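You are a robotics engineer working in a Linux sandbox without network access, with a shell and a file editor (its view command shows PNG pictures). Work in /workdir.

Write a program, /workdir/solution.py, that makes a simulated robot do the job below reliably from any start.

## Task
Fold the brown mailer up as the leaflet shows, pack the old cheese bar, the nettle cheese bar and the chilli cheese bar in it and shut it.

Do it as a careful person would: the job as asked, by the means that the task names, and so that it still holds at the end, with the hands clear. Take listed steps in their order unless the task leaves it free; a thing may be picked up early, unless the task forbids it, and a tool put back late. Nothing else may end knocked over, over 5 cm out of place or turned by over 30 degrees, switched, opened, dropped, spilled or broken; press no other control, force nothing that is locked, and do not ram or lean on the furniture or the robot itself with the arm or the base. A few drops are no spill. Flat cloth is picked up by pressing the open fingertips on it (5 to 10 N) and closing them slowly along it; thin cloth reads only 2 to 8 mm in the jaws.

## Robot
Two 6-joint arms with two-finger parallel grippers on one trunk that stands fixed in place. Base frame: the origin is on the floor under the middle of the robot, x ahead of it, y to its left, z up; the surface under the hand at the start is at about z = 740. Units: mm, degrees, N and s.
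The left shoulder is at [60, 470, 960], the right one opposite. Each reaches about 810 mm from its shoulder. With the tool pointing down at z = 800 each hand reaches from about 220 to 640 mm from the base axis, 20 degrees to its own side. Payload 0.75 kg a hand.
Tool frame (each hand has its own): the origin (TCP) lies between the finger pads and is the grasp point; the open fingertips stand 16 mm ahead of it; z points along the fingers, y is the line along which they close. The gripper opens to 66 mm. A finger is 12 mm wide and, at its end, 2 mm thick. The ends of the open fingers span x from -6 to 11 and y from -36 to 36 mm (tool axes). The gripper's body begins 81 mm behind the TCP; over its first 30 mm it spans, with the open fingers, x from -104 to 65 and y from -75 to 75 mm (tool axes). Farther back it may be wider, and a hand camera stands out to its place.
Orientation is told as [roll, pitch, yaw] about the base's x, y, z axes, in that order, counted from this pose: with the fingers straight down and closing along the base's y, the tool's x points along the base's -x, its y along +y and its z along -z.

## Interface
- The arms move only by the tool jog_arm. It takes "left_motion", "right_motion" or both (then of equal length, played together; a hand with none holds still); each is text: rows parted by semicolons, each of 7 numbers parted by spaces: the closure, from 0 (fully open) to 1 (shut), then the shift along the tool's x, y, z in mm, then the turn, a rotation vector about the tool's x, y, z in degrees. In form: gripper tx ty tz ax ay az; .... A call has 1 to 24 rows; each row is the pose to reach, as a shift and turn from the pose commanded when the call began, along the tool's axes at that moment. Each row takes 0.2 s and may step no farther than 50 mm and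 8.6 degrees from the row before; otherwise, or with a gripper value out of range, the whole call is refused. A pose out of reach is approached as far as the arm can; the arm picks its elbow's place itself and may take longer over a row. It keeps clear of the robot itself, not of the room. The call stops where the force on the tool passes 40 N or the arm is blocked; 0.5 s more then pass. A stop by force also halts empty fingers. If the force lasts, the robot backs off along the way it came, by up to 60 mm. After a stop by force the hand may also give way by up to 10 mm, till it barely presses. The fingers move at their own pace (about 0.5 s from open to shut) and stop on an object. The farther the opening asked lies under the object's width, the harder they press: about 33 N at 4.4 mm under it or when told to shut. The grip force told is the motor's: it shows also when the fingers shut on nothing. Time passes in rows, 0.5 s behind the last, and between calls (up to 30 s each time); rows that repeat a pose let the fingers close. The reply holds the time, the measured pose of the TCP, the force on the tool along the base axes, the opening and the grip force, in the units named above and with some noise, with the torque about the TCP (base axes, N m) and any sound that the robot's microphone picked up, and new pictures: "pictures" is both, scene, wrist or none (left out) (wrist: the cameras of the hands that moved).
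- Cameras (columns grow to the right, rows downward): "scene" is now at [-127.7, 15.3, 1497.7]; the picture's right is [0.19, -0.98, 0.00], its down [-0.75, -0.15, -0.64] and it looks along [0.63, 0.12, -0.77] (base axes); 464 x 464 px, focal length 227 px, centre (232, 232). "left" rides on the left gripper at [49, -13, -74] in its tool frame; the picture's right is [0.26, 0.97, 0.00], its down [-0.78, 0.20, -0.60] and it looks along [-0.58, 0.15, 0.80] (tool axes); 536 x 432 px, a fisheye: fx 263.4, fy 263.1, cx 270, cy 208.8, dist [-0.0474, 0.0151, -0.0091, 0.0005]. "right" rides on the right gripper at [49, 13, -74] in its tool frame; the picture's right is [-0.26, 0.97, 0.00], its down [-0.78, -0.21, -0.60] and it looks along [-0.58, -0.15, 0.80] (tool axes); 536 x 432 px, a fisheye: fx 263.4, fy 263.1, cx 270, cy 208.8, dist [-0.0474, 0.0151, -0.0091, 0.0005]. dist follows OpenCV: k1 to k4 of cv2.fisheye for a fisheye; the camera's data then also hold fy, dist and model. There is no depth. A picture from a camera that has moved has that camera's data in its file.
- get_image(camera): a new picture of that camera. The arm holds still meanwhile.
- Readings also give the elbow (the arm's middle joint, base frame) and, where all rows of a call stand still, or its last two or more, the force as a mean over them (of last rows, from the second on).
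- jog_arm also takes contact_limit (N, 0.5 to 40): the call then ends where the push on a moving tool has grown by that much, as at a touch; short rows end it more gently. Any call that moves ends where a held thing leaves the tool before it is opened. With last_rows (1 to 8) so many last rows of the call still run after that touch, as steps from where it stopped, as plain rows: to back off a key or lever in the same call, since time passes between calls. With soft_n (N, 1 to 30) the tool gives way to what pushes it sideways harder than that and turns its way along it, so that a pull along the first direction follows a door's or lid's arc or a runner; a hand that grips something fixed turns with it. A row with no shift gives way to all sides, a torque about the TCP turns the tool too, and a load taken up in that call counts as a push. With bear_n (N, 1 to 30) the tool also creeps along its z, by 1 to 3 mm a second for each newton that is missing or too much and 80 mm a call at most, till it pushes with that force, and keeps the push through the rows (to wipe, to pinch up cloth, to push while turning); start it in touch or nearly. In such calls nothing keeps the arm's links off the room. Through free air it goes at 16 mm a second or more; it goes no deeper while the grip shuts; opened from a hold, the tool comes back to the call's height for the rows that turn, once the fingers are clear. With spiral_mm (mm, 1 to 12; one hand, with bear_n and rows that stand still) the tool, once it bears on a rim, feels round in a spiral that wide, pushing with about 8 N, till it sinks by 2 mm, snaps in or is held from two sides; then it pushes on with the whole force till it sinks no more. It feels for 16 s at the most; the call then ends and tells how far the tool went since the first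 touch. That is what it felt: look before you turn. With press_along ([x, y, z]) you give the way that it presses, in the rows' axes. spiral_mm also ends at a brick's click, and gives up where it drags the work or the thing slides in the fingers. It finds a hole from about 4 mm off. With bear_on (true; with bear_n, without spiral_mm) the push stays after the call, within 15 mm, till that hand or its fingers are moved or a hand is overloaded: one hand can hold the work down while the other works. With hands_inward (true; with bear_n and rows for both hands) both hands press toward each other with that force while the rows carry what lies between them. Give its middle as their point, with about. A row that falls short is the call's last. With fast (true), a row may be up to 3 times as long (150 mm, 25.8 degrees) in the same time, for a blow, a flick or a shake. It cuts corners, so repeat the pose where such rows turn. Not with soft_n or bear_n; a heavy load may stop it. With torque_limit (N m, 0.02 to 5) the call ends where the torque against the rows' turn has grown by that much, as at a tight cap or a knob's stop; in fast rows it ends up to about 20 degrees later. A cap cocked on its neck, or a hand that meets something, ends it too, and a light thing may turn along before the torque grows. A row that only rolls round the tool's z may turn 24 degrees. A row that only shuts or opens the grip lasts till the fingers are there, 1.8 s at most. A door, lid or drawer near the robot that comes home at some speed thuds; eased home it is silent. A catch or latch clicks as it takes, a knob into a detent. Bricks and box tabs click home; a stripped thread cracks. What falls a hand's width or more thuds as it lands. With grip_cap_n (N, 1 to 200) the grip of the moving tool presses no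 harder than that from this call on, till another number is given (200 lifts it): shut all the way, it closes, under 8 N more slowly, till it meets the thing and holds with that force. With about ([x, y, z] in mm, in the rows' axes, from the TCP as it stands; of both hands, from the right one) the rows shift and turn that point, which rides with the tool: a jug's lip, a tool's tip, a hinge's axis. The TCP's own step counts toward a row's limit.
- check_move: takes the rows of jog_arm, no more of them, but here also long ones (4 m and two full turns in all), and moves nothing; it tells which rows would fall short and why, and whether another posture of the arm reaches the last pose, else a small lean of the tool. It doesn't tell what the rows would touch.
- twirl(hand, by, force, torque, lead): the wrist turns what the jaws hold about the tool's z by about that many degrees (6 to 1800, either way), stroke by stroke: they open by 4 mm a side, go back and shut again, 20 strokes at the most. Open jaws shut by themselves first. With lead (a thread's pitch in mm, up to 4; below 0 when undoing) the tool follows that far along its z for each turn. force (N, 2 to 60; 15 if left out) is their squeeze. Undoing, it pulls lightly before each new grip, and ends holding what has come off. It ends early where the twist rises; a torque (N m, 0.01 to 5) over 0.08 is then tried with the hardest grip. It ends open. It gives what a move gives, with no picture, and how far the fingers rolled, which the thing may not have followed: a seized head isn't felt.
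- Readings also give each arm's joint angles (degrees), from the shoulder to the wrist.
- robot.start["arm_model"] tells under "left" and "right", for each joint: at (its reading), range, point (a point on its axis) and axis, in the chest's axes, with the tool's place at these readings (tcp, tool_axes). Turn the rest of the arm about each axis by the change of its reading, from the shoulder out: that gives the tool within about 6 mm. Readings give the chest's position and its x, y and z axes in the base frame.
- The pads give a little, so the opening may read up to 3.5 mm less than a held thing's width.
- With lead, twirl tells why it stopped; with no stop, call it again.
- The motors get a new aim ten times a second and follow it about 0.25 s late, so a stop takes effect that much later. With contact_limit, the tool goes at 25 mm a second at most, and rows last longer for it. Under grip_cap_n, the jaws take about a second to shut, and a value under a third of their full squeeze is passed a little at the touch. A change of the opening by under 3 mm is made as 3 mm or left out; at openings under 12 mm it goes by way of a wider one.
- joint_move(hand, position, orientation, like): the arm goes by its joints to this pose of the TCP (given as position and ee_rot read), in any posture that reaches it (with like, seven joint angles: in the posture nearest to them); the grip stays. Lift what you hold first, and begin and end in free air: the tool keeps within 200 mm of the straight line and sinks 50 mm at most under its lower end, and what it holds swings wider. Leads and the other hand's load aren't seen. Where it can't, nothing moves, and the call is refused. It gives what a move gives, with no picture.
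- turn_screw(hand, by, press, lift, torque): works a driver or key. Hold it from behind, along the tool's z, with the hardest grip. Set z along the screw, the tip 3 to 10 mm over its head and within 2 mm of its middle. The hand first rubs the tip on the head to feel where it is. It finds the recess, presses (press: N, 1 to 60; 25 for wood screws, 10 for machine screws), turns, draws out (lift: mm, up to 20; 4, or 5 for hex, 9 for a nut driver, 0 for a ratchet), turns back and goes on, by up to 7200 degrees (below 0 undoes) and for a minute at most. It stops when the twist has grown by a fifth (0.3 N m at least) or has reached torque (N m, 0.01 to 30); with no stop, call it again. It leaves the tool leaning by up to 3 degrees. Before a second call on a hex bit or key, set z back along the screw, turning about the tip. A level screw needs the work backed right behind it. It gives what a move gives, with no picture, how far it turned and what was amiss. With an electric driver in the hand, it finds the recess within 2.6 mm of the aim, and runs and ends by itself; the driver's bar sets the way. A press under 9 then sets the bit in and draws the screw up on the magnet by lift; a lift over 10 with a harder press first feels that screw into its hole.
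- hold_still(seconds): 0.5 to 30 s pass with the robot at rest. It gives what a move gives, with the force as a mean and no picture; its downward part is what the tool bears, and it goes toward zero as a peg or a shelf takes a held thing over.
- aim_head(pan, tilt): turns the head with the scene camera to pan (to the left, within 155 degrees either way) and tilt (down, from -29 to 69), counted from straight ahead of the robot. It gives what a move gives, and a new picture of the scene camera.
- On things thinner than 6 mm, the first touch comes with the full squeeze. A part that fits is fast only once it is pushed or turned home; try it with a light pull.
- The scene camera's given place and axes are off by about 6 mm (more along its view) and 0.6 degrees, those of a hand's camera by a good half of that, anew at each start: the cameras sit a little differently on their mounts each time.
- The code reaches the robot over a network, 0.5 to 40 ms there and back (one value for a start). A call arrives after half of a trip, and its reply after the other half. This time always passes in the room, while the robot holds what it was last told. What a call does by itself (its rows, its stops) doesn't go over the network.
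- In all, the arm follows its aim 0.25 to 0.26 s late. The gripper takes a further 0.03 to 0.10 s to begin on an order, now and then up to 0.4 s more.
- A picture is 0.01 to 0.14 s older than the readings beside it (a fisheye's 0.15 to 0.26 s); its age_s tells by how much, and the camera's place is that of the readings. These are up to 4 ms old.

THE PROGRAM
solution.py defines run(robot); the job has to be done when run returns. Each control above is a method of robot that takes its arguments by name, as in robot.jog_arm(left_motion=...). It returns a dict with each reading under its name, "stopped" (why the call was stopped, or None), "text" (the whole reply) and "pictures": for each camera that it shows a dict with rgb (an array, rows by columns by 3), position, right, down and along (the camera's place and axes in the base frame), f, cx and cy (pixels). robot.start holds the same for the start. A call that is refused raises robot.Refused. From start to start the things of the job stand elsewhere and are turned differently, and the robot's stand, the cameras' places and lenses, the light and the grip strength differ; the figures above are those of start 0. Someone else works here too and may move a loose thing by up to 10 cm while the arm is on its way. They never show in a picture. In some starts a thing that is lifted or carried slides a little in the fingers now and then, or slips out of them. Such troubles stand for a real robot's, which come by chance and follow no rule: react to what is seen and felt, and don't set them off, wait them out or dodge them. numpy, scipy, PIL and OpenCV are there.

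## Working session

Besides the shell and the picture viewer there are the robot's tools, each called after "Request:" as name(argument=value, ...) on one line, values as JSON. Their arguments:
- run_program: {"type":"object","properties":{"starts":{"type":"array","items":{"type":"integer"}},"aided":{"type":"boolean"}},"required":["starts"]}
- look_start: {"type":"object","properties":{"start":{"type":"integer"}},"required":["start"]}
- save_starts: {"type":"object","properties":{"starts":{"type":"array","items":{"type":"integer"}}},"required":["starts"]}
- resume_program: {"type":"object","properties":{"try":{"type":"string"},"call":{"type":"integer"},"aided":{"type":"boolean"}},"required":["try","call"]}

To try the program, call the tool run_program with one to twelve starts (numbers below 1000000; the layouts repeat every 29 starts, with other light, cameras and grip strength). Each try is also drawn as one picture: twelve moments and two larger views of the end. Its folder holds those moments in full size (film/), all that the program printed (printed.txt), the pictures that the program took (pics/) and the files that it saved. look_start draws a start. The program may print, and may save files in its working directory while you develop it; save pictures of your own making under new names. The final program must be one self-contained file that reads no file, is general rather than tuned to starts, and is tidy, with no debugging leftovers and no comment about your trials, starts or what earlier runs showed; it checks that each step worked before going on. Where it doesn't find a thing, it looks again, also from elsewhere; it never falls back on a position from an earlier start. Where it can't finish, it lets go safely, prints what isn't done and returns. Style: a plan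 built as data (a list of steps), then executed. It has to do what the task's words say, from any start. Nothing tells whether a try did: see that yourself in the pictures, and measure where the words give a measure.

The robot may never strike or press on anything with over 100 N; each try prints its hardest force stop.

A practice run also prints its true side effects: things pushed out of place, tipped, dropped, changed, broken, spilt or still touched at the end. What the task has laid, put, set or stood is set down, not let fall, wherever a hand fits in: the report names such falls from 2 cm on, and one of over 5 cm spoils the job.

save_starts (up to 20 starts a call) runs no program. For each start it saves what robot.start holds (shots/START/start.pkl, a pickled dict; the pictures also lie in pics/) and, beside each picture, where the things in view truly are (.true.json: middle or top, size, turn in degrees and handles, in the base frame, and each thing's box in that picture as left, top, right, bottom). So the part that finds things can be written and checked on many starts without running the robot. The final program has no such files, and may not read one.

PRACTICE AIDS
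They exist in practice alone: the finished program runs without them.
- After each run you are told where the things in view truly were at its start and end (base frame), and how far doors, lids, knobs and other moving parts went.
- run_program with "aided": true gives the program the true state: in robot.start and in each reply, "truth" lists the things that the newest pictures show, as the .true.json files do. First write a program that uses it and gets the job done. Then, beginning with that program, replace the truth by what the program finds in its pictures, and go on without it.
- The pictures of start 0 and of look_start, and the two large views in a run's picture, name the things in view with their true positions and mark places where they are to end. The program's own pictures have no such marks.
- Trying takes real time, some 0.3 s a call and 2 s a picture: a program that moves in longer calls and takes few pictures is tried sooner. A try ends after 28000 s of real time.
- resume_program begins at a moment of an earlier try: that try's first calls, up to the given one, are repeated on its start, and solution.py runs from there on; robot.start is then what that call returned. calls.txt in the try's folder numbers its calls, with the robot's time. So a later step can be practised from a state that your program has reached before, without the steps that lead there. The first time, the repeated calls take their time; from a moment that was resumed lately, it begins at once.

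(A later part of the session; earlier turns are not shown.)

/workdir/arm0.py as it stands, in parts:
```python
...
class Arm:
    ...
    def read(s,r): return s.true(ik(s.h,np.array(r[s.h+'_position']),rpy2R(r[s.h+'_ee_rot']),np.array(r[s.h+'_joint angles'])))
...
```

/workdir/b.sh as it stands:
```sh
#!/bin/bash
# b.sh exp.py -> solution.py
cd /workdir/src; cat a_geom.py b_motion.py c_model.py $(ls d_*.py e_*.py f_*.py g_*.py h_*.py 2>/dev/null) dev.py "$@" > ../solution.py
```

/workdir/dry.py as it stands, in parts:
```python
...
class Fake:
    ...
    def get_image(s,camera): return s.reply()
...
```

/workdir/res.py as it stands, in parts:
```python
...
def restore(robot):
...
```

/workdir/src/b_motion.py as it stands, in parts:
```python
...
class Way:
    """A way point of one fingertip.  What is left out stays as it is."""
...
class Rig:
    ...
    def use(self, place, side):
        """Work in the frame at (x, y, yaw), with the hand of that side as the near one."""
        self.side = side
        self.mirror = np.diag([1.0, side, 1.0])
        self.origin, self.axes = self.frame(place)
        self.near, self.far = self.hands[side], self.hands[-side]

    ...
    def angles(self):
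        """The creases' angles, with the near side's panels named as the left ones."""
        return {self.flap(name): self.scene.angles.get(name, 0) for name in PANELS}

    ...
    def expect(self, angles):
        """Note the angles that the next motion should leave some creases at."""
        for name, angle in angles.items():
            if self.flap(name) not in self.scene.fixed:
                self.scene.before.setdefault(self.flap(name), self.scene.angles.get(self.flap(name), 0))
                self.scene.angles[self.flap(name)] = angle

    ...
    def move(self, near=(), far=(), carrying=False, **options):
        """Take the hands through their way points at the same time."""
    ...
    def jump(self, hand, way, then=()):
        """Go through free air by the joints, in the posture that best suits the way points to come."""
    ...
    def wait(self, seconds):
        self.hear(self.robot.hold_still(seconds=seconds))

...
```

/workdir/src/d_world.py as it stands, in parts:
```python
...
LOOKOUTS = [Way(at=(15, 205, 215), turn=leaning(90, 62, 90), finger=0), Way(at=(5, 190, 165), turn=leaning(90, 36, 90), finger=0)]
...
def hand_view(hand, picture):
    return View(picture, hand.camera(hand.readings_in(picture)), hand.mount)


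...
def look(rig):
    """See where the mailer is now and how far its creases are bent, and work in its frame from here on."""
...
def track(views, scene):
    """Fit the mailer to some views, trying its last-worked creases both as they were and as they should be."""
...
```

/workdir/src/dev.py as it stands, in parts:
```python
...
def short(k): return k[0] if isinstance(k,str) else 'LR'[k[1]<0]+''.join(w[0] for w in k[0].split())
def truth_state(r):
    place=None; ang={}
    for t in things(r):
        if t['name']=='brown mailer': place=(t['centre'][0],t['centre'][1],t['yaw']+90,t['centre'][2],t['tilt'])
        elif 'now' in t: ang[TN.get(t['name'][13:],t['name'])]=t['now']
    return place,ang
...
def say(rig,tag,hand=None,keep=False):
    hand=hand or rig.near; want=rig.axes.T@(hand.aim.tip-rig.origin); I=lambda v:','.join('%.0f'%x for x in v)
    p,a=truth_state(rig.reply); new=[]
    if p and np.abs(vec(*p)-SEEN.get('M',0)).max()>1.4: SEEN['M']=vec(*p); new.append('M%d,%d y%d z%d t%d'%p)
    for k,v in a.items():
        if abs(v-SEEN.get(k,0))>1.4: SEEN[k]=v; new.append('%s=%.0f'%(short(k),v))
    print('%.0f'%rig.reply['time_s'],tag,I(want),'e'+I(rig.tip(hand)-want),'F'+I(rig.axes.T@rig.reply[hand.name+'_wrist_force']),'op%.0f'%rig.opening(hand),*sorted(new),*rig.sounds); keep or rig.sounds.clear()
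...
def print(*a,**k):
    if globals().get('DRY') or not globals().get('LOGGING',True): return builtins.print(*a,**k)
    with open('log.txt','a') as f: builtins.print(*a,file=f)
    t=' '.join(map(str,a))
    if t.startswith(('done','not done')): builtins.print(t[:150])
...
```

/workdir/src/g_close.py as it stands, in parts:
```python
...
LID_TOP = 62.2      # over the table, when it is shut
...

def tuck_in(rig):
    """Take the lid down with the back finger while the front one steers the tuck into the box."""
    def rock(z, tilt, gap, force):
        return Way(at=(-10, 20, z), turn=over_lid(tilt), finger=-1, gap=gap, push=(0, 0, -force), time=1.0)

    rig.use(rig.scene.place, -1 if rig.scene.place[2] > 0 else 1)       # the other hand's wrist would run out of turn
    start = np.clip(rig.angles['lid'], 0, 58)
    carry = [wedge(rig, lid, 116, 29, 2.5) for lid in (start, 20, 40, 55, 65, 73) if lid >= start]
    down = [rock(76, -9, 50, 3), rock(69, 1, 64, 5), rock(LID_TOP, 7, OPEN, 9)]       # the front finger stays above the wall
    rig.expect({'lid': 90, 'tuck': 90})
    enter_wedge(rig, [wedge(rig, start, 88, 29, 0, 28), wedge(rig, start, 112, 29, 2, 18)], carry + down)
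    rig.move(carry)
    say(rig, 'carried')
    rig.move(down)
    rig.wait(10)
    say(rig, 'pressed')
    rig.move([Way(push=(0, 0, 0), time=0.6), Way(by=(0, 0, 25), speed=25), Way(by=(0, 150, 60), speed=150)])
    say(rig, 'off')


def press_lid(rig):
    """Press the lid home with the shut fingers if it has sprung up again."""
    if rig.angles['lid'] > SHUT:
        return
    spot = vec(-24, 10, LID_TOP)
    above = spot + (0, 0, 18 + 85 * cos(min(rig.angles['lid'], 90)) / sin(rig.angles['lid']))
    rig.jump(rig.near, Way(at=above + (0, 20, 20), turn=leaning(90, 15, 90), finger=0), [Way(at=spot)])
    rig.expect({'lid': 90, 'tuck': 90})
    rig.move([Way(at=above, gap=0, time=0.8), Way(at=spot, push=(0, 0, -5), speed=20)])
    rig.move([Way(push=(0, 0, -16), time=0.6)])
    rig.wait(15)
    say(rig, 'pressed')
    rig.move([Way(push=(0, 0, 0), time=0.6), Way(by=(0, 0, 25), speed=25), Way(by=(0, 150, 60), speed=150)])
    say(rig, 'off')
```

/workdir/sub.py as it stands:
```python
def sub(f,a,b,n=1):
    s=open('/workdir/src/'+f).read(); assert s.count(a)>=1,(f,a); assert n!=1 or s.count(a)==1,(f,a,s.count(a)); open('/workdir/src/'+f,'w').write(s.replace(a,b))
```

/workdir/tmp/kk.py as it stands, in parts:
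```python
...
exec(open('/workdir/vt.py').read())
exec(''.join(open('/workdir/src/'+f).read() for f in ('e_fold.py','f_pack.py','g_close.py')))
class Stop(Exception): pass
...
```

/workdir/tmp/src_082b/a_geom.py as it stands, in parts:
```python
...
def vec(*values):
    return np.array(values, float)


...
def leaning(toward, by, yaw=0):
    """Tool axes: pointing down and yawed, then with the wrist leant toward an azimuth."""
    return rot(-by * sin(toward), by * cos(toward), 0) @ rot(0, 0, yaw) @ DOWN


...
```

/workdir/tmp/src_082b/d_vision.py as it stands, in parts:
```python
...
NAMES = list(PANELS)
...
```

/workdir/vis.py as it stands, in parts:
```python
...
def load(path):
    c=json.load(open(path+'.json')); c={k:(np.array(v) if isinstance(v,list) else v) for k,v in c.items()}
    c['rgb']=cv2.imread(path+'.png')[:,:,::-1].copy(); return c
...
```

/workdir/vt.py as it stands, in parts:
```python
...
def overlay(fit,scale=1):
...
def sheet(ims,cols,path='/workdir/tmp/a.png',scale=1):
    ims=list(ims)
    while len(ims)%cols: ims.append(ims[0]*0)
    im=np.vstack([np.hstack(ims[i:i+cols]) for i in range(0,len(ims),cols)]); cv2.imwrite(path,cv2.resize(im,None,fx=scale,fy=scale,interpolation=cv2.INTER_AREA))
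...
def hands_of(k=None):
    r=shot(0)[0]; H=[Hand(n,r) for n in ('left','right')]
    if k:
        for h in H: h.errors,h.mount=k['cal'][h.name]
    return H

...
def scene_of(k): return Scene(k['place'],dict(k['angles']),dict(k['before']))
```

```bash
cd /workdir && cut -c1-140 runs/083_start28/log.txt
```

```text
1071 in 23,20,164 e-3,-1,-1 F-0,-0,7 op58 Lbe=90 Lfe=90 Li=91 Lo=90 Lt=88 Lw=92 M376,7 y-3 z741 t0 Rt=87 Rw=92 b=90 l=2 t=110
1072 over 33,20,149 e-2,-1,1 F-6,5,6 op27 t=138
1084 off 21,150,218 e2,0,-0 F8,-4,0 op65 Rbe=90 Rfe=90 Ri=92 Ro=90 l=-1 t=82
1093 LOOK 385,11,-2 d0.6,-0.0,0.3 m0.96/1239 l=-1? t=80(82) Lw=85(92) Rw=85(92)
1100 in 33,20,166 e-1,-0,3 F6,-4,3 op48 l=1 t=106
1105 carried -47,20,66 e-5,-3,1 F-1,-1,5 op42 M378,7 y-3 z741 t0 f=90 l=72 t=109
1119 pressed -10,20,62 e-1,2,-2 F-3,5,11 op63 l=91 t=88
1123 off -10,170,147 e-2,1,0 F6,-3,-2 op64
1137 LOOK 387,11,-2 d-0.2,0.3,0.1 m0.86/1865 l=86? t=91? Lw=85(92) Rw=84(92)
1161 pressed -24,10,62 e-4,2,-4 F-2,3,20 op0
1164 off -24,160,147 e-0,-1,-1 F6,-5,-2 op0
1182 LOOK 387,11,-2 d-0.5,0.1,0.1 m0.92/1933 l=80? t=85? Lw=85(92) Rw=84(92)
1206 pressed -24,10,62 e-3,2,-3 F1,0,22 op0
1209 off -24,160,147 e-0,1,0 F5,-4,-2 op0
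1227 LOOK 387,11,-2 d0.0,0.1,0.1 m0.87/1789 l=87? t=102? Lw=85(92) Rw=84(92)
1250 pressed -24,10,62 e-4,3,-4 F-2,3,21 op0 M380,6 y-3 z741 t0
1254 off -24,160,147 e-0,1,-1 F6,-5,-2 op0
1272 LOOK 387,11,-2 d-1.2,0.9,0.1 m0.94/1905 l=80? t=119? Lw=85(92) Rw=84(92)
1320 LOOK 387,11,-2 d-1.2,1.0,0.1 m0.94/1904 Lw=86(92) Rw=84(92)
```

```bash
cd /workdir && cat > src/x1.py <<'E'
def state(rig,tag):
    p,a=truth_state(rig.robot.get_image(camera='scene'))
    print(tag,' '.join('%s=%.2f'%(short(k),a[k]) for k in ('lid','tuck','back','front') if k in a),p and p[:2])
def trial(rig,tag,x,F,drag,fast=False):
    spot = vec(x, 10, LID_TOP)
    rig.move([Way(at=spot+(0,0,35), gap=0, speed=150), Way(at=spot, push=(0, 0, -4), speed=30),Way(push=(0, 0, -F), time=0.6),Way(push=(drag*F, 0, -F), time=0.6),Way(time=2)])
    say(rig,'   on')
    if fast: rig.move([Way(by=(0,0,30),push=(0,0,0),speed=400)])
    else: rig.move([Way(push=(drag*F*.8, 0, -2), time=1.0),Way(push=(drag*F*.8, 0, 0), time=0.6), Way(by=(12*drag, 0, 12), speed=12),Way(by=(0,0,15),push=(0,0,0))])
    rig.move([Way(by=(0, 150, 30), speed=150)]); rig.wait(1); state(rig,tag)
def run(robot):
    rig=restore(robot); rig.use(rig.scene.place,1); state(rig,'start')
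    rig.jump(rig.near, Way(at=(-24,160,130), turn=leaning(90, 15, 90), finger=0), [Way(at=(-24,10,62))])
    for i in range(4):
        trial(rig,'A',-24,16,0); trial(rig,'fwd',-24,16,-.25); trial(rig,'back',-24,16,.25); trial(rig,'edge8',-46,8,0); trial(rig,'fast',-24,16,0,True); trial(rig,'rear',20,16,0)
E
python3 res.py 082_start28 17 1 "press the lid home" x1.py; grep -n " 1135\.\| 1134\." runs/082_start28/calls.txt
```

```text
082_start28 press the lid home call 731
728:728 1134.1 s joint_move
729:729 1135.2 s hold_still
730:730 1135.2 s get_image
731:731 1135.2 s get_image
```

Request:
resume_program(try="runs/082_start28", call=731, aided=true)

```text
start 28: the program ran to its end; ended at 1452 s after 146 calls; force stops 0; side effects: none; picture: runs/084_start28/film.png
truly, at the start (base frame, mm): brown mailer middle [326.0, 60.0, 741.0], turned -104.0 degrees; old cheese bar middle [480.0, 418.0, 749.0], turned -174.0 degrees; brown mailer inside top [330.0, 59.0, 743.0], turned -104.0 degrees; nettle cheese bar middle [326.0, 435.0, 749.0], turned 44.0 degrees; chilli cheese bar middle [524.0, -285.0, 749.0], turned -145.0 degrees; brown mailer left inner wall middle [375.0, 252.0, 741.0], turned to 0.0 degrees (shut 90.0, open 0.0); brown mailer left wall top middle [367.0, 220.0, 741.0], turned to 0.0 degrees (shut 90.0, open 0.0); brown mailer left outer wall middle [359.0, 189.0, 741.0], turned to -0.0 degrees (shut 90.0, open 0.0); brown mailer left front ear middle [273.0, 203.0, 741.0], turned to -0.0 degrees (shut 90.0, open 0.0); brown mailer right outer wall middle [294.0, -69.0, 741.0], turned to -0.0 degrees (shut 90.0, open 0.0); brown mailer right front ear middle [211.0, -41.0, 741.0], turned to -0.0 degrees (shut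 90.0, open 0.0); brown mailer front wall middle [241.0, 81.0, 741.0], turned to 0.0 degrees (shut 90.0, open 0.0); brown mailer right wall top middle [286.0, -101.0, 741.0], turned to 0.0 degrees (shut 90.0, open 0.0); brown mailer right inner wall middle [278.0, -133.0, 741.0], turned to 0.0 degrees (shut 90.0, open 0.0); brown mailer right back ear middle [380.0, -84.0, 741.0], turned to 0.0 degrees (shut 90.0, open 0.0); brown mailer left back ear middle [442.0, 160.0, 741.0], turned to 0.0 degrees (shut 90.0, open 0.0)
truly, at the end (base frame, mm): brown mailer middle [383.0, 9.0, 741.0], turned -94.0 degrees; old cheese bar middle [387.0, -49.0, 752.0], turned -1.0 degrees; nettle cheese bar middle [396.0, 64.0, 752.0], turned 169.0 degrees; chilli cheese bar middle [388.0, 8.0, 752.0], turned 176.0 degrees; brown mailer left wall top middle [390.0, 109.0, 801.0], turned to 87.9 degrees (shut 90.0, open 0.0); brown mailer left lid wing middle [386.0, 100.0, 787.0], turned to 91.9 degrees (shut 90.0, open 0.0); brown mailer left outer wall middle [390.0, 112.0, 771.0], turned to 89.5 degrees (shut 90.0, open 0.0); brown mailer right wall top middle [375.0, -91.0, 801.0], turned to 87.3 degrees (shut 90.0, open 0.0); brown mailer right lid wing middle [373.0, -82.0, 787.0], turned to 92.2 degrees (shut 90.0, open 0.0); brown mailer lid middle [384.0, 9.0, 809.0], turned to 80.8 degrees (shut 90.0, open 0.0); brown mailer right outer wall middle [375.0, -94.0, 771.0], turned to 89.5 degrees (shut 90.0, open 0.0); brown mailer right inner wall middle [376.0, -87.0, 772.0], turned to 92.0 degrees (shut 90.0, open 0.0); brown mailer right back ear middle [408.0, -93.0, 769.0], turned to 89.5 degrees (shut 90.0, open 0.0); brown mailer right front ear middle [342.0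, -89.0, 770.0], turned to 89.5 degrees (shut 90.0, open 0.0); brown mailer tuck flap middle [327.0, 13.0, 791.0], turned to 97.3 degrees (shut 90.0, open 0.0); brown mailer back wall middle [441.0, 5.0, 771.0], turned to 91.0 degrees (shut 90.0, open 0.0)
truly, parts that move: brown mailer left inner wall turns from 90 (shut) to 0 (open) degrees: 0 at the start, 0 to 91.4 on the way, 91.4 at the end; brown mailer left wall top turns from 90 (shut) to 0 (open) degrees: 0 at the start, 0 to 87.9 on the way, 87.9 at the end; brown mailer left outer wall turns from 90 (shut) to 0 (open) degrees: -0 at the start, -0 to 89.5 on the way, 89.5 at the end; brown mailer left front ear turns from 90 (shut) to 0 (open) degrees: -0 at the start, -0 to 89.5 on the way, 89.5 at the end; brown mailer right outer wall turns from 90 (shut) to 0 (open) degrees: -0 at the start, -0 to 89.5 on the way, 89.5 at the end; brown mailer right front ear turns from 90 (shut) to 0 (open) degrees: -0 at the start, -0 to 89.5 on the way, 89.5 at the end; brown mailer front wall turns from 90 (shut) to 0 (open) degrees: 0 at the start, 0 to 89.5 on the way, 89.3 at the end; brown mailer right wall top turns from 90 (shut) to 0 (open) degrees: 0 at the start, 0 to 87.3 on the way, 87.3 at the end
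```

```bash
cd /workdir && cut -c1-140 runs/084_start28/log.txt
```

```text
start l=91.10 b=91.20 (379.0, 6.0)
1143    on -24,10,62 e-3,2,-4 F-3,3,20 op0 Li=91 Lo=90 Lt=88 Lw=92 M379,6 y-3 z741 t0 Rfe=90 Ri=92 Rt=87 Rw=92 b=91 f=89 l=91 t=88
A l=80.50 t=97.50 (380.0, 6.0)
1157    on -24,10,62 e-4,1,-4 F4,-1,19 op0
fwd l=90.60 t=89.00 (379.0, 6.0)
1170    on -24,10,62 e-3,2,-4 F-4,1,21 op0
back l=82.60 t=96.00 (382.0, 6.0)
1184    on -46,10,62 e-5,1,-4 F-0,-1,10 op0 M382,6 y-3 z741 t0
edge8 l=90.60 t=89.00 (382.0, 6.0)
1198    on -24,10,62 e-4,0,-4 F-1,2,18 op0
fast l=91.10 t=88.50 (382.0, 6.0)
1209    on 20,10,62 e-3,2,-3 F-1,1,22 op0 Rbe=90
rear l=81.20 t=97.10 (382.0, 6.0)
1222    on -24,10,62 e-4,0,-4 F-3,4,19 op0
A l=81.20 t=97.00 (382.0, 5.0)
1236    on -24,10,62 e-4,2,-4 F3,2,20 op0
fwd l=91.00 f=89.10 (382.0, 5.0)
1249    on -24,10,62 e-3,1,-4 F-2,-1,20 op0
back l=81.50 t=96.80 (384.0, 5.0)
1263    on -46,10,62 e-4,1,-4 F-1,1,13 op0 M384,5 y-4 z741 t0
edge8 l=80.50 t=97.50 (384.0, 5.0)
1277    on -24,10,62 e-5,0,-4 F-1,0,19 op0
fast l=91.20 f=89.40 (384.0, 6.0)
1288    on 20,10,62 e-4,1,-2 F-3,4,19 op0
rear l=80.80 t=97.30 (384.0, 5.0)
1301    on -24,10,62 e-4,0,-4 F4,-3,20 op0
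A l=91.20 f=89.40 (384.0, 5.0)
1314    on -24,10,62 e-5,1,-4 F1,4,19 op0
fwd l=90.80 t=88.80 (383.0, 5.0)
1328    on -24,10,62 e-2,2,-4 F-4,1,18 op0
back l=82.60 t=96.00 (384.0, 5.0)
1342    on -46,10,62 e-4,1,-4 F0,-1,10 op0
edge8 l=81.20 t=97.10 (384.0, 5.0)
1356    on -24,10,62 e-5,1,-4 F-4,4,18 op0
fast l=91.10 f=89.30 (384.0, 6.0)
1366    on 20,10,62 e-3,2,-3 F-4,6,21 op0
rear l=81.20 t=97.00 (384.0, 6.0)
1380    on -24,10,62 e-5,-1,-4 F1,-2,19 op0
A l=90.90 t=88.60 (384.0, 6.0)
1393    on -24,10,62 e-4,1,-4 F3,1,17 op0
fwd l=90.90 f=89.10 (383.0, 6.0)
1407    on -24,10,62 e-3,1,-4 F-3,-1,20 op0
back l=82.70 t=96.00 (384.0, 6.0)
1421    on -46,10,62 e-5,1,-5 F0,-0,13 op0
edge8 l=80.80 t=97.30 (384.0, 6.0)
1434    on -24,10,62 e-4,1,-4 F3,-4,19 op0
fast l=91.20 f=89.30 (383.0, 9.0)
1445    on 20,10,62 e-5,1,-3 F-3,3,19 op0 M383,9 y-4 z741 t0
rear l=80.80 t=97.30 (383.0, 9.0)
```

```bash
cd /workdir && cat > tmp/k8.py <<'E'
exec(open('/workdir/tmp/kk.py').read())
def looks(run): return [pickle.load(open(f,'rb')) for f in sorted(glob.glob(f'/workdir/runs/{run}/keep*look.pkl'))]
L=looks('083_start28'); ims=[]
for k in L[1:3]:
    sc=scene_of(k); sc.fixed={n for n in NAMES if n in('front','back') or n[0] in('outer','top','inner','front ear','back ear')}
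    V=[hand_view(h,p) for h,p in zip(hands_of(k)*3,k['data'][0])]
    fit=track(V,sc); print(fit.match,fit.angles['lid'],fit.angles['tuck'])
    ims+=overlay(fit,1.3)[4:6]
sheet(ims,2)
E
python3 tmp/k8.py
```

```text
0.8579088471849866 85.95364321022585 90.51556870737987Traceback (most recent call last):
  File "/workdir/tmp/k8.py", line 8, in <module>
    ims+=overlay(fit,1.3)[4:6]
         ~~~~~~~^^^^^^^^^
  File "<string>", line 16, in overlay
ValueError: could not broadcast input array from shape (562,697,3) into shape (562,696,3)
```

View /workdir/tmp/a.png

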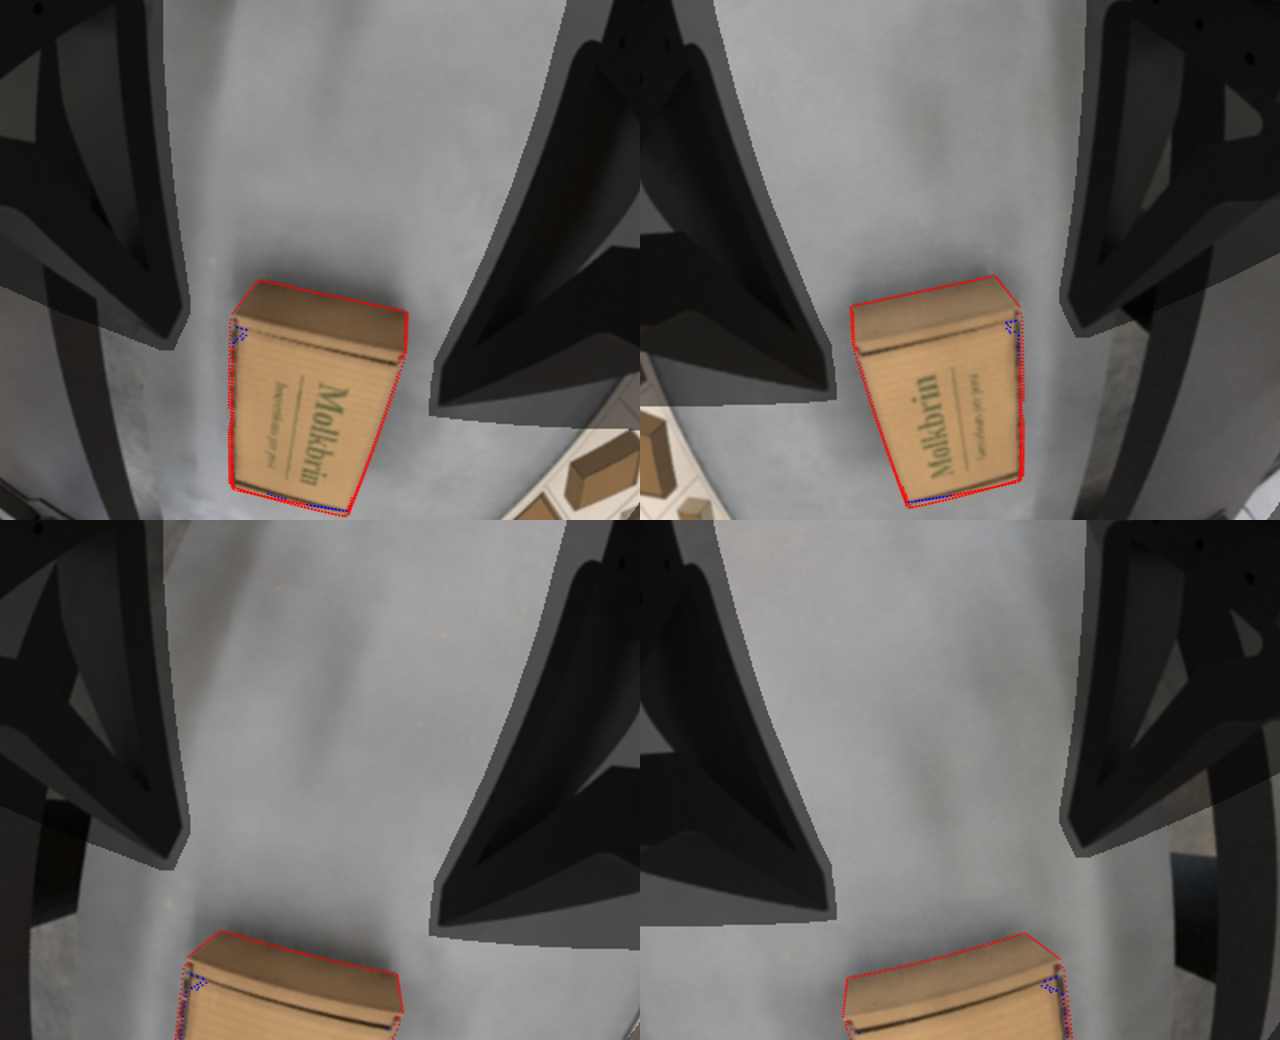

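```bash
cd /workdir && sed -i 's/overlay(fit,1.3)\[4:6\]/[im[100:800] for im in overlay(fit,2)[4:6]]/; s/sheet(ims,2)/sheet(ims,2,scale=.65)/' tmp/k8.py && python3 tmp/k8.py
```

```text
0.8579088471849866 85.95364321022585 90.51556870737987
0.9187790998448008 79.67533050347677 84.9247871852424
```

View /workdir/tmp/a.png

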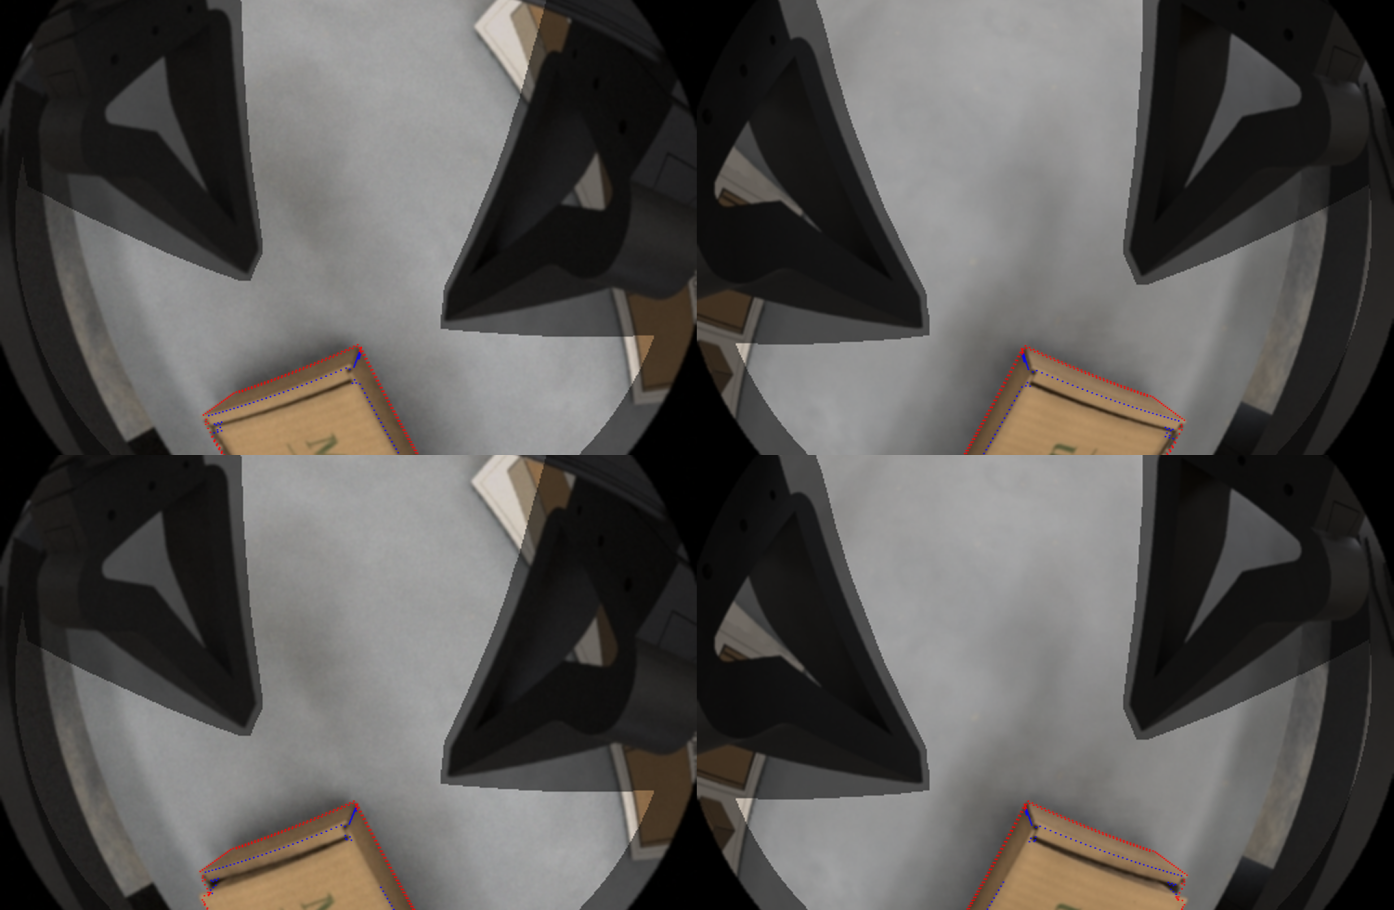

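```bash
cd /workdir && cat > tmp/k9.py <<'E'
import os; os.environ['OMP_NUM_THREADS']='1'; os.environ['OPENBLAS_NUM_THREADS']='1'
exec(open('/workdir/tmp/kk.py').read())
cv2.setNumThreads(1)
from multiprocessing import Pool
def job(f):
    k=pickle.load(open(f,'rb')); p,a=truth_state(dict(truth=k['truth'])); out=[]
    if k['angles'].get('lid',0)<60 or 'lid' not in a: return
    for dz,back in ((0,89.5),(2,89.5),(2,91)):
        sc=scene_of(k); sc.fixed={n for n in NAMES if n in('front','back') or n[0] in('outer','top','inner','front ear','back ear')}; sc.angles['back']=back
        H=hands_of(k)
        for h in H: h.errors=h.errors+np.eye(17)[2]*dz
        fit=track([hand_view(h,pic) for h,pic in zip(H*2,k['data'][0])],sc); out.append('%.1f/%.2f'%(fit.angles['lid'],fit.match))
    return f[14:25],a['lid'],out
fs=sum((sorted(glob.glob(d+'/keep*look.pkl'))[-5:] for d in sorted(glob.glob('/workdir/runs/082_*')+glob.glob('/workdir/runs/078_*')+glob.glob('/workdir/runs/081_*'))),[])
with Pool(2) as P:
    for r in sorted(filter(None,P.map(job,fs)),key=lambda r:r[1]): print(r[0],r[1],*r[2])
E
python3 tmp/k9.py
```

```text
078_start9/ -1.1 -0.1/0.92 -0.2/0.95 -2.2/0.95
078_start9/ -1.1 -0.0/0.92 -0.1/0.95 -2.2/0.94
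078_start9/ -1.1 -0.0/0.92 -0.1/0.94 -2.2/0.94
078_start10 -0.9 -0.5/0.96 -0.6/0.96 -2.7/0.94
078_start10 -0.9 -0.5/0.95 -0.7/0.96 -2.6/0.93
078_start10 -0.9 -0.5/0.96 -0.6/0.97 -2.7/0.94
078_start4/ -0.6 -0.1/0.96 -0.2/0.97 -2.2/0.93
078_start4/ -0.6 -0.0/0.95 -0.2/0.96 -2.2/0.94
078_start4/ -0.6 -0.1/0.96 -0.2/0.96 -2.2/0.95
081_start1/ 75.5 77.4/0.84 76.9/0.83 75.2/0.89
082_start14 75.7 77.4/0.90 76.9/0.88 75.6/0.91
078_start13 77.9 79.6/0.91 79.2/0.90 77.8/0.91
082_start28 80.2 81.4/0.92 81.0/0.92 80.2/0.95
082_start28 80.4 81.5/0.92 81.2/0.92 80.3/0.95
082_start28 80.5 81.6/0.92 81.2/0.91 80.4/0.97
082_start21 80.6 81.6/0.92 81.2/0.92 80.5/0.96
078_start1/ 90.7 89.4/0.83 84.8/0.86 83.2/0.90
078_start6/ 90.7 85.0/0.82 84.0/0.84 83.2/0.92
078_start1/ 90.8 89.7/0.83 84.3/0.85 83.2/0.92
078_start6/ 90.8 87.6/0.81 84.4/0.85 83.3/0.93
082_start17 90.8 89.8/0.81 85.4/0.84 83.6/0.91
082_start23 90.8 85.8/0.79 89.3/0.85 86.7/0.89
082_start23 90.8 85.6/0.79 84.8/0.82 83.6/0.88
081_start1/ 90.9 85.1/0.81 84.2/0.84 83.4/0.91
082_start17 90.9 90.4/0.83 84.5/0.82 83.8/0.89
082_start24 90.9 90.4/0.80 84.9/0.83 83.6/0.87
078_start8/ 91.0 89.9/0.81 88.8/0.84 83.5/0.89
078_start8/ 91.0 90.1/0.82 84.4/0.84 83.4/0.90
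082_start28 91.0 89.7/0.82 84.4/0.83 83.2/0.89
082_start14 91.1 85.7/0.79 84.4/0.83 83.3/0.90
082_start24 91.1 90.4/0.81 84.4/0.83 83.5/0.88
082_start26 91.1 90.7/0.80 84.6/0.82 83.5/0.90
082_start26 91.1 90.6/0.80 84.8/0.82 83.5/0.90
082_start28 91.1 85.2/0.80 84.9/0.85 83.0/0.92
078_start13 91.2 87.9/0.81 84.5/0.86 83.5/0.91
082_start21 91.2 85.4/0.82 84.7/0.84 83.5/0.92
```

```bash
cd /workdir && python3 - <<'E'
from sub import sub
sub('g_close.py',"""    rig.wait(10)
    say(rig, 'pressed')
    rig.move([Way(push=(0, 0, 0), time=0.6), Way(by=(0, 0, 25), speed=25), Way(by=(0, 150, 60), speed=150)])
    say(rig, 'off')
""","""    leave_lid(rig, 11)
""")
sub('g_close.py',"""    rig.move([Way(push=(0, 0, -16), time=0.6)])
    rig.wait(15)
    say(rig, 'pressed')
    rig.move([Way(push=(0, 0, 0), time=0.6), Way(by=(0, 0, 25), speed=25), Way(by=(0, 150, 60), speed=150)])
    say(rig, 'off')
""","""    leave_lid(rig, 16)
""")
sub('g_close.py','''def tuck_in(rig):''','''def leave_lid(rig, force):
    """Hold the lid down till its crease has set, wedge its tuck against the front wall and lift the finger off briskly."""
    rig.move([Way(push=(0, 0, -force), time=0.6)])
    rig.wait(10)
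    rig.move([Way(push=(-force / 5, 0, -force), time=0.8), Way(time=0.4)])
    say(rig, 'pressed')
    rig.move([Way(by=(-5, 0, 30), push=(0, 0, 0), speed=400), Way(by=(0, 150, 55), speed=150)])
    say(rig, 'off')


def tuck_in(rig):''')
E
cat > src/x1.py <<'E'
def state(rig,tag):
    p,a=truth_state(rig.robot.get_image(camera='scene'))
    print(tag,' '.join('%s=%.2f'%(short(k),a[k]) for k in ('lid','tuck','back','front') if k in a),p and p[:2])
def pop(rig):
    spot = vec(20, 10, LID_TOP); F=16; drag=.1
    rig.jump(rig.near, Way(at=(-24,160,130), turn=leaning(90, 15, 90), finger=0), [Way(at=(-24,10,62))])
    rig.move([Way(at=spot+(0,0,35), gap=0, speed=150), Way(at=spot, push=(0, 0, -4), speed=30),Way(push=(0, 0, -F), time=0.6),Way(push=(drag*F, 0, -F), time=0.6),Way(time=2)])
    rig.move([Way(push=(drag*F*.8, 0, -2), time=1.0),Way(push=(drag*F*.8, 0, 0), time=0.6), Way(by=(12*drag, 0, 12), speed=12),Way(by=(0,0,15),push=(0,0,0))])
    rig.move([Way(by=(0, 150, 30), speed=150)]); rig.wait(1); state(rig,'pop')
LOOKOUTS+=[Way(at=(0, 215, 105), turn=leaning(90, 76, 90), finger=0)]
LID_LOOKOUT=Way(at=(0, 230, 95), turn=leaning(90, 40, -90), finger=0)
def run(robot):
    rig=restore(robot); rig.use(rig.scene.place,1); state(rig,'start'); rig.expect({'lid':90,'tuck':90})
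    look(rig); pop(rig); rig.expect({'lid':90,'tuck':90}); look(rig)
    for i in range(5):
        rig.scene.angles['lid']=80; press_lid(rig); state(rig,'pressed'); rig.wait(30); state(rig,'30 s')
        if i==0:
            for j in range(4): rig.wait(30); state(rig,'more')
        if i<4: pop(rig)
E
python3 res.py 082_start28 17 1 "press the lid home" x1.py
```

```text
082_start28 press the lid home call 731
```

Request:
resume_program(try="runs/082_start28", call=731, aided=true)

```text
start 28: the program ran to its end; ended at 1654 s after 160 calls; force stops 0; side effects: none; picture: runs/085_start28/film.png
truly, at the start (base frame, mm): brown mailer middle [326.0, 60.0, 741.0], turned -104.0 degrees; old cheese bar middle [480.0, 418.0, 749.0], turned -174.0 degrees; brown mailer inside top [330.0, 59.0, 743.0], turned -104.0 degrees; nettle cheese bar middle [326.0, 435.0, 749.0], turned 44.0 degrees; chilli cheese bar middle [524.0, -285.0, 749.0], turned -145.0 degrees; brown mailer left inner wall middle [375.0, 252.0, 741.0], turned to 0.0 degrees (shut 90.0, open 0.0); brown mailer left wall top middle [367.0, 220.0, 741.0], turned to 0.0 degrees (shut 90.0, open 0.0); brown mailer left outer wall middle [359.0, 189.0, 741.0], turned to -0.0 degrees (shut 90.0, open 0.0); brown mailer left front ear middle [273.0, 203.0, 741.0], turned to -0.0 degrees (shut 90.0, open 0.0); brown mailer right outer wall middle [294.0, -69.0, 741.0], turned to -0.0 degrees (shut 90.0, open 0.0); brown mailer right front ear middle [211.0, -41.0, 741.0], turned to -0.0 degrees (shut 90.0, open 0.0); brown mailer front wall middle [241.0, 81.0, 741.0], turned to 0.0 degrees (shut 90.0, open 0.0); brown mailer right wall top middle [286.0, -101.0, 741.0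], turned to 0.0 degrees (shut 90.0, open 0.0); brown mailer right inner wall middle [278.0, -133.0, 741.0], turned to 0.0 degrees (shut 90.0, open 0.0); brown mailer right back ear middle [380.0, -84.0, 741.0], turned to 0.0 degrees (shut 90.0, open 0.0); brown mailer left back ear middle [442.0, 160.0, 741.0], turned to 0.0 degrees (shut 90.0, open 0.0)
truly, at the end (base frame, mm): brown mailer left wall top middle [373.0, 112.0, 801.0], turned to 87.9 degrees (shut 90.0, open 0.0); brown mailer left outer wall middle [373.0, 116.0, 771.0], turned to 89.5 degrees (shut 90.0, open 0.0); brown mailer left lid wing middle [372.0, 103.0, 776.0], turned to 91.9 degrees (shut 90.0, open 0.0); brown mailer left inner wall middle [372.0, 108.0, 772.0], turned to 91.4 degrees (shut 90.0, open 0.0); brown mailer right wall top middle [364.0, -88.0, 801.0], turned to 87.3 degrees (shut 90.0, open 0.0); brown mailer right outer wall middle [364.0, -91.0, 771.0], turned to 89.5 degrees (shut 90.0, open 0.0); brown mailer lid middle [369.0, 12.0, 798.0], turned to 91.0 degrees (shut 90.0, open 0.0); brown mailer front wall middle [309.0, 15.0, 771.0], turned to 89.2 degrees (shut 90.0, open 0.0); brown mailer tuck flap middle [312.0, 15.0, 770.0], turned to 88.5 degrees (shut 90.0, open 0.0); leaflet middle [764.0, 83.0, 873.0], turned -96.0 degrees
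truly, parts that move: brown mailer left inner wall turns from 90 (shut) to 0 (open) degrees: 0 at the start, 0 to 91.4 on the way, 91.4 at the end; brown mailer left wall top turns from 90 (shut) to 0 (open) degrees: 0 at the start, 0 to 87.9 on the way, 87.9 at the end; brown mailer left outer wall turns from 90 (shut) to 0 (open) degrees: -0 at the start, -0 to 89.5 on the way, 89.5 at the end; brown mailer left front ear turns from 90 (shut) to 0 (open) degrees: -0 at the start, -0 to -0 on the way, -0 at the end; brown mailer right outer wall turns from 90 (shut) to 0 (open) degrees: -0 at the start, -0 to 89.5 on the way, 89.5 at the end; brown mailer right front ear turns from 90 (shut) to 0 (open) degrees: -0 at the start, -0 to -0 on the way, -0 at the end; brown mailer front wall turns from 90 (shut) to 0 (open) degrees: 0 at the start, 0 to 89.4 on the way, 89.2 at the end; brown mailer right wall top turns from 90 (shut) to 0 (open) degrees: 0 at the start, 0 to 87.3 on the way, 87.3 at the end
```

```bash
cd /workdir && cut -c1-140 runs/085_start28/log.txt; cat runs/085_start28/printed.txt | tail -5
```

```text
start l=91.10 t=88.50 b=91.20 f=89.20 None
1159 LOOK 387,11,-2 m0.85/3375 l=87(91) t=109(88) Lw=84(92) Rw=84(92)
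pop l=80.60 t=97.40 f=89.30 None
1213 LOOK 388,10,-3 m0.91/3239 l=81 t=82(97) Lw=83(92) Rw=84(92)
1240 pressed -24,10,62 e-4,2,-4 F5,-3,21 op0 Lo=90 Lt=88 Lw=92 Ro=90 Rt=87 Rw=92 f=89 l=91 t=88
1242 off -29,160,147 e-1,1,-1 F6,-5,-2 op0
pressed l=90.80 t=88.80 f=89.10 None
30 s l=90.80 t=88.80 f=89.10 None
more l=90.80 t=88.80 f=89.10 None
more l=90.80 t=88.80 f=89.10 None
more l=90.80 t=88.80 f=89.10 None
more l=90.80 t=88.80 f=89.10 None
pop l=81.00 t=97.10 f=89.30 None
1427 pressed -24,10,62 e-3,1,-4 F2,2,18 op0
1429 off -29,160,147 e1,1,-0 F6,-4,-3 op0
pressed l=91.00 t=88.60 f=89.10 None
30 s l=91.00 t=88.60 f=89.10 None
pop l=81.30 t=96.90 f=89.30 None
1492 pressed -24,10,62 e-4,2,-3 F3,1,22 op0
1494 off -29,160,147 e-1,1,-0 F6,-5,-1 op0
pressed l=91.00 t=88.60 f=89.20 None
30 s l=91.00 t=88.60 f=89.20 None
pop l=81.00 t=97.10 f=89.30 None
1556 pressed -24,10,62 e-3,2,-4 F2,1,19 op0
1559 off -29,160,147 e-1,-0,-1 F7,-5,-2 op0
pressed l=91.00 t=88.60 f=89.10 None
30 s l=91.00 t=88.60 f=89.10 None
pop l=81.90 t=96.50 f=89.30 None
1621 pressed -24,10,62 e-4,2,-3 F6,-2,21 op0
1623 off -29,160,147 e1,1,0 F6,-4,-2 op0
pressed l=91.00 t=88.50 f=89.20 None
30 s l=91.00 t=88.50 f=89.20 None
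```

```bash
cd /workdir && cat > tmp/k8.py <<'E'
exec(open('/workdir/tmp/kk.py').read())
def looks(run): return [pickle.load(open(f,'rb')) for f in sorted(glob.glob(f'/workdir/runs/{run}/keep*look.pkl'))]
L=looks('085_start28'); ims=[]
for k in L[:2]:
    V=[hand_view(h,p) for h,p in zip(hands_of(k)*4,k['data'][0])]
    for back in (89.5,91):
      for sel in ((0,1,2,3),(4,5,2,3),(6,7,2,3),(4,5),(6,7)):
        sc=scene_of(k); sc.fixed={n for n in NAMES if n in('front','back') or n[0] in('outer','top','inner','front ear','back ear')}; sc.angles['back']=back
        fit=track([V[i] for i in sel],sc); print(back,sel,'%.2f %.1f %.0f'%(fit.match,fit.angles['lid'],fit.angles['tuck']))
        if back==91 and len(sel)==2: ims+=overlay(fit,1)[:1]
sheet(ims,2,scale=1.2)
E
python3 tmp/k8.py
```

```text
89.5 (0, 1, 2, 3) 0.85 83.5 78
89.5 (4, 5, 2, 3) 0.83 87.3 103
89.5 (6, 7, 2, 3) 0.85 87.2 93
89.5 (4, 5) 0.81 87.2 102
89.5 (6, 7) 0.85 87.1 94
91 (0, 1, 2, 3) 0.90 83.4 81
91 (4, 5, 2, 3) 0.84 86.6 105
91 (6, 7, 2, 3) 0.87 86.3 81
91 (4, 5) 0.89 86.2 108
91 (6, 7) 0.88 86.5 97
89.5 (0, 1, 2, 3) 0.92 80.8 111
89.5 (4, 5, 2, 3) 0.92 80.9 88
89.5 (6, 7, 2, 3) 0.92 80.8 86
89.5 (4, 5) 0.92 81.2 82
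89.5 (6, 7) 0.91 81.0 112
91 (0, 1, 2, 3) 0.96 80.0 137
91 (4, 5, 2, 3) 0.95 79.8 128
91 (6, 7, 2, 3) 0.94 79.8 132
91 (4, 5) 0.95 80.0 117
91 (6, 7) 0.93 80.1 113
```

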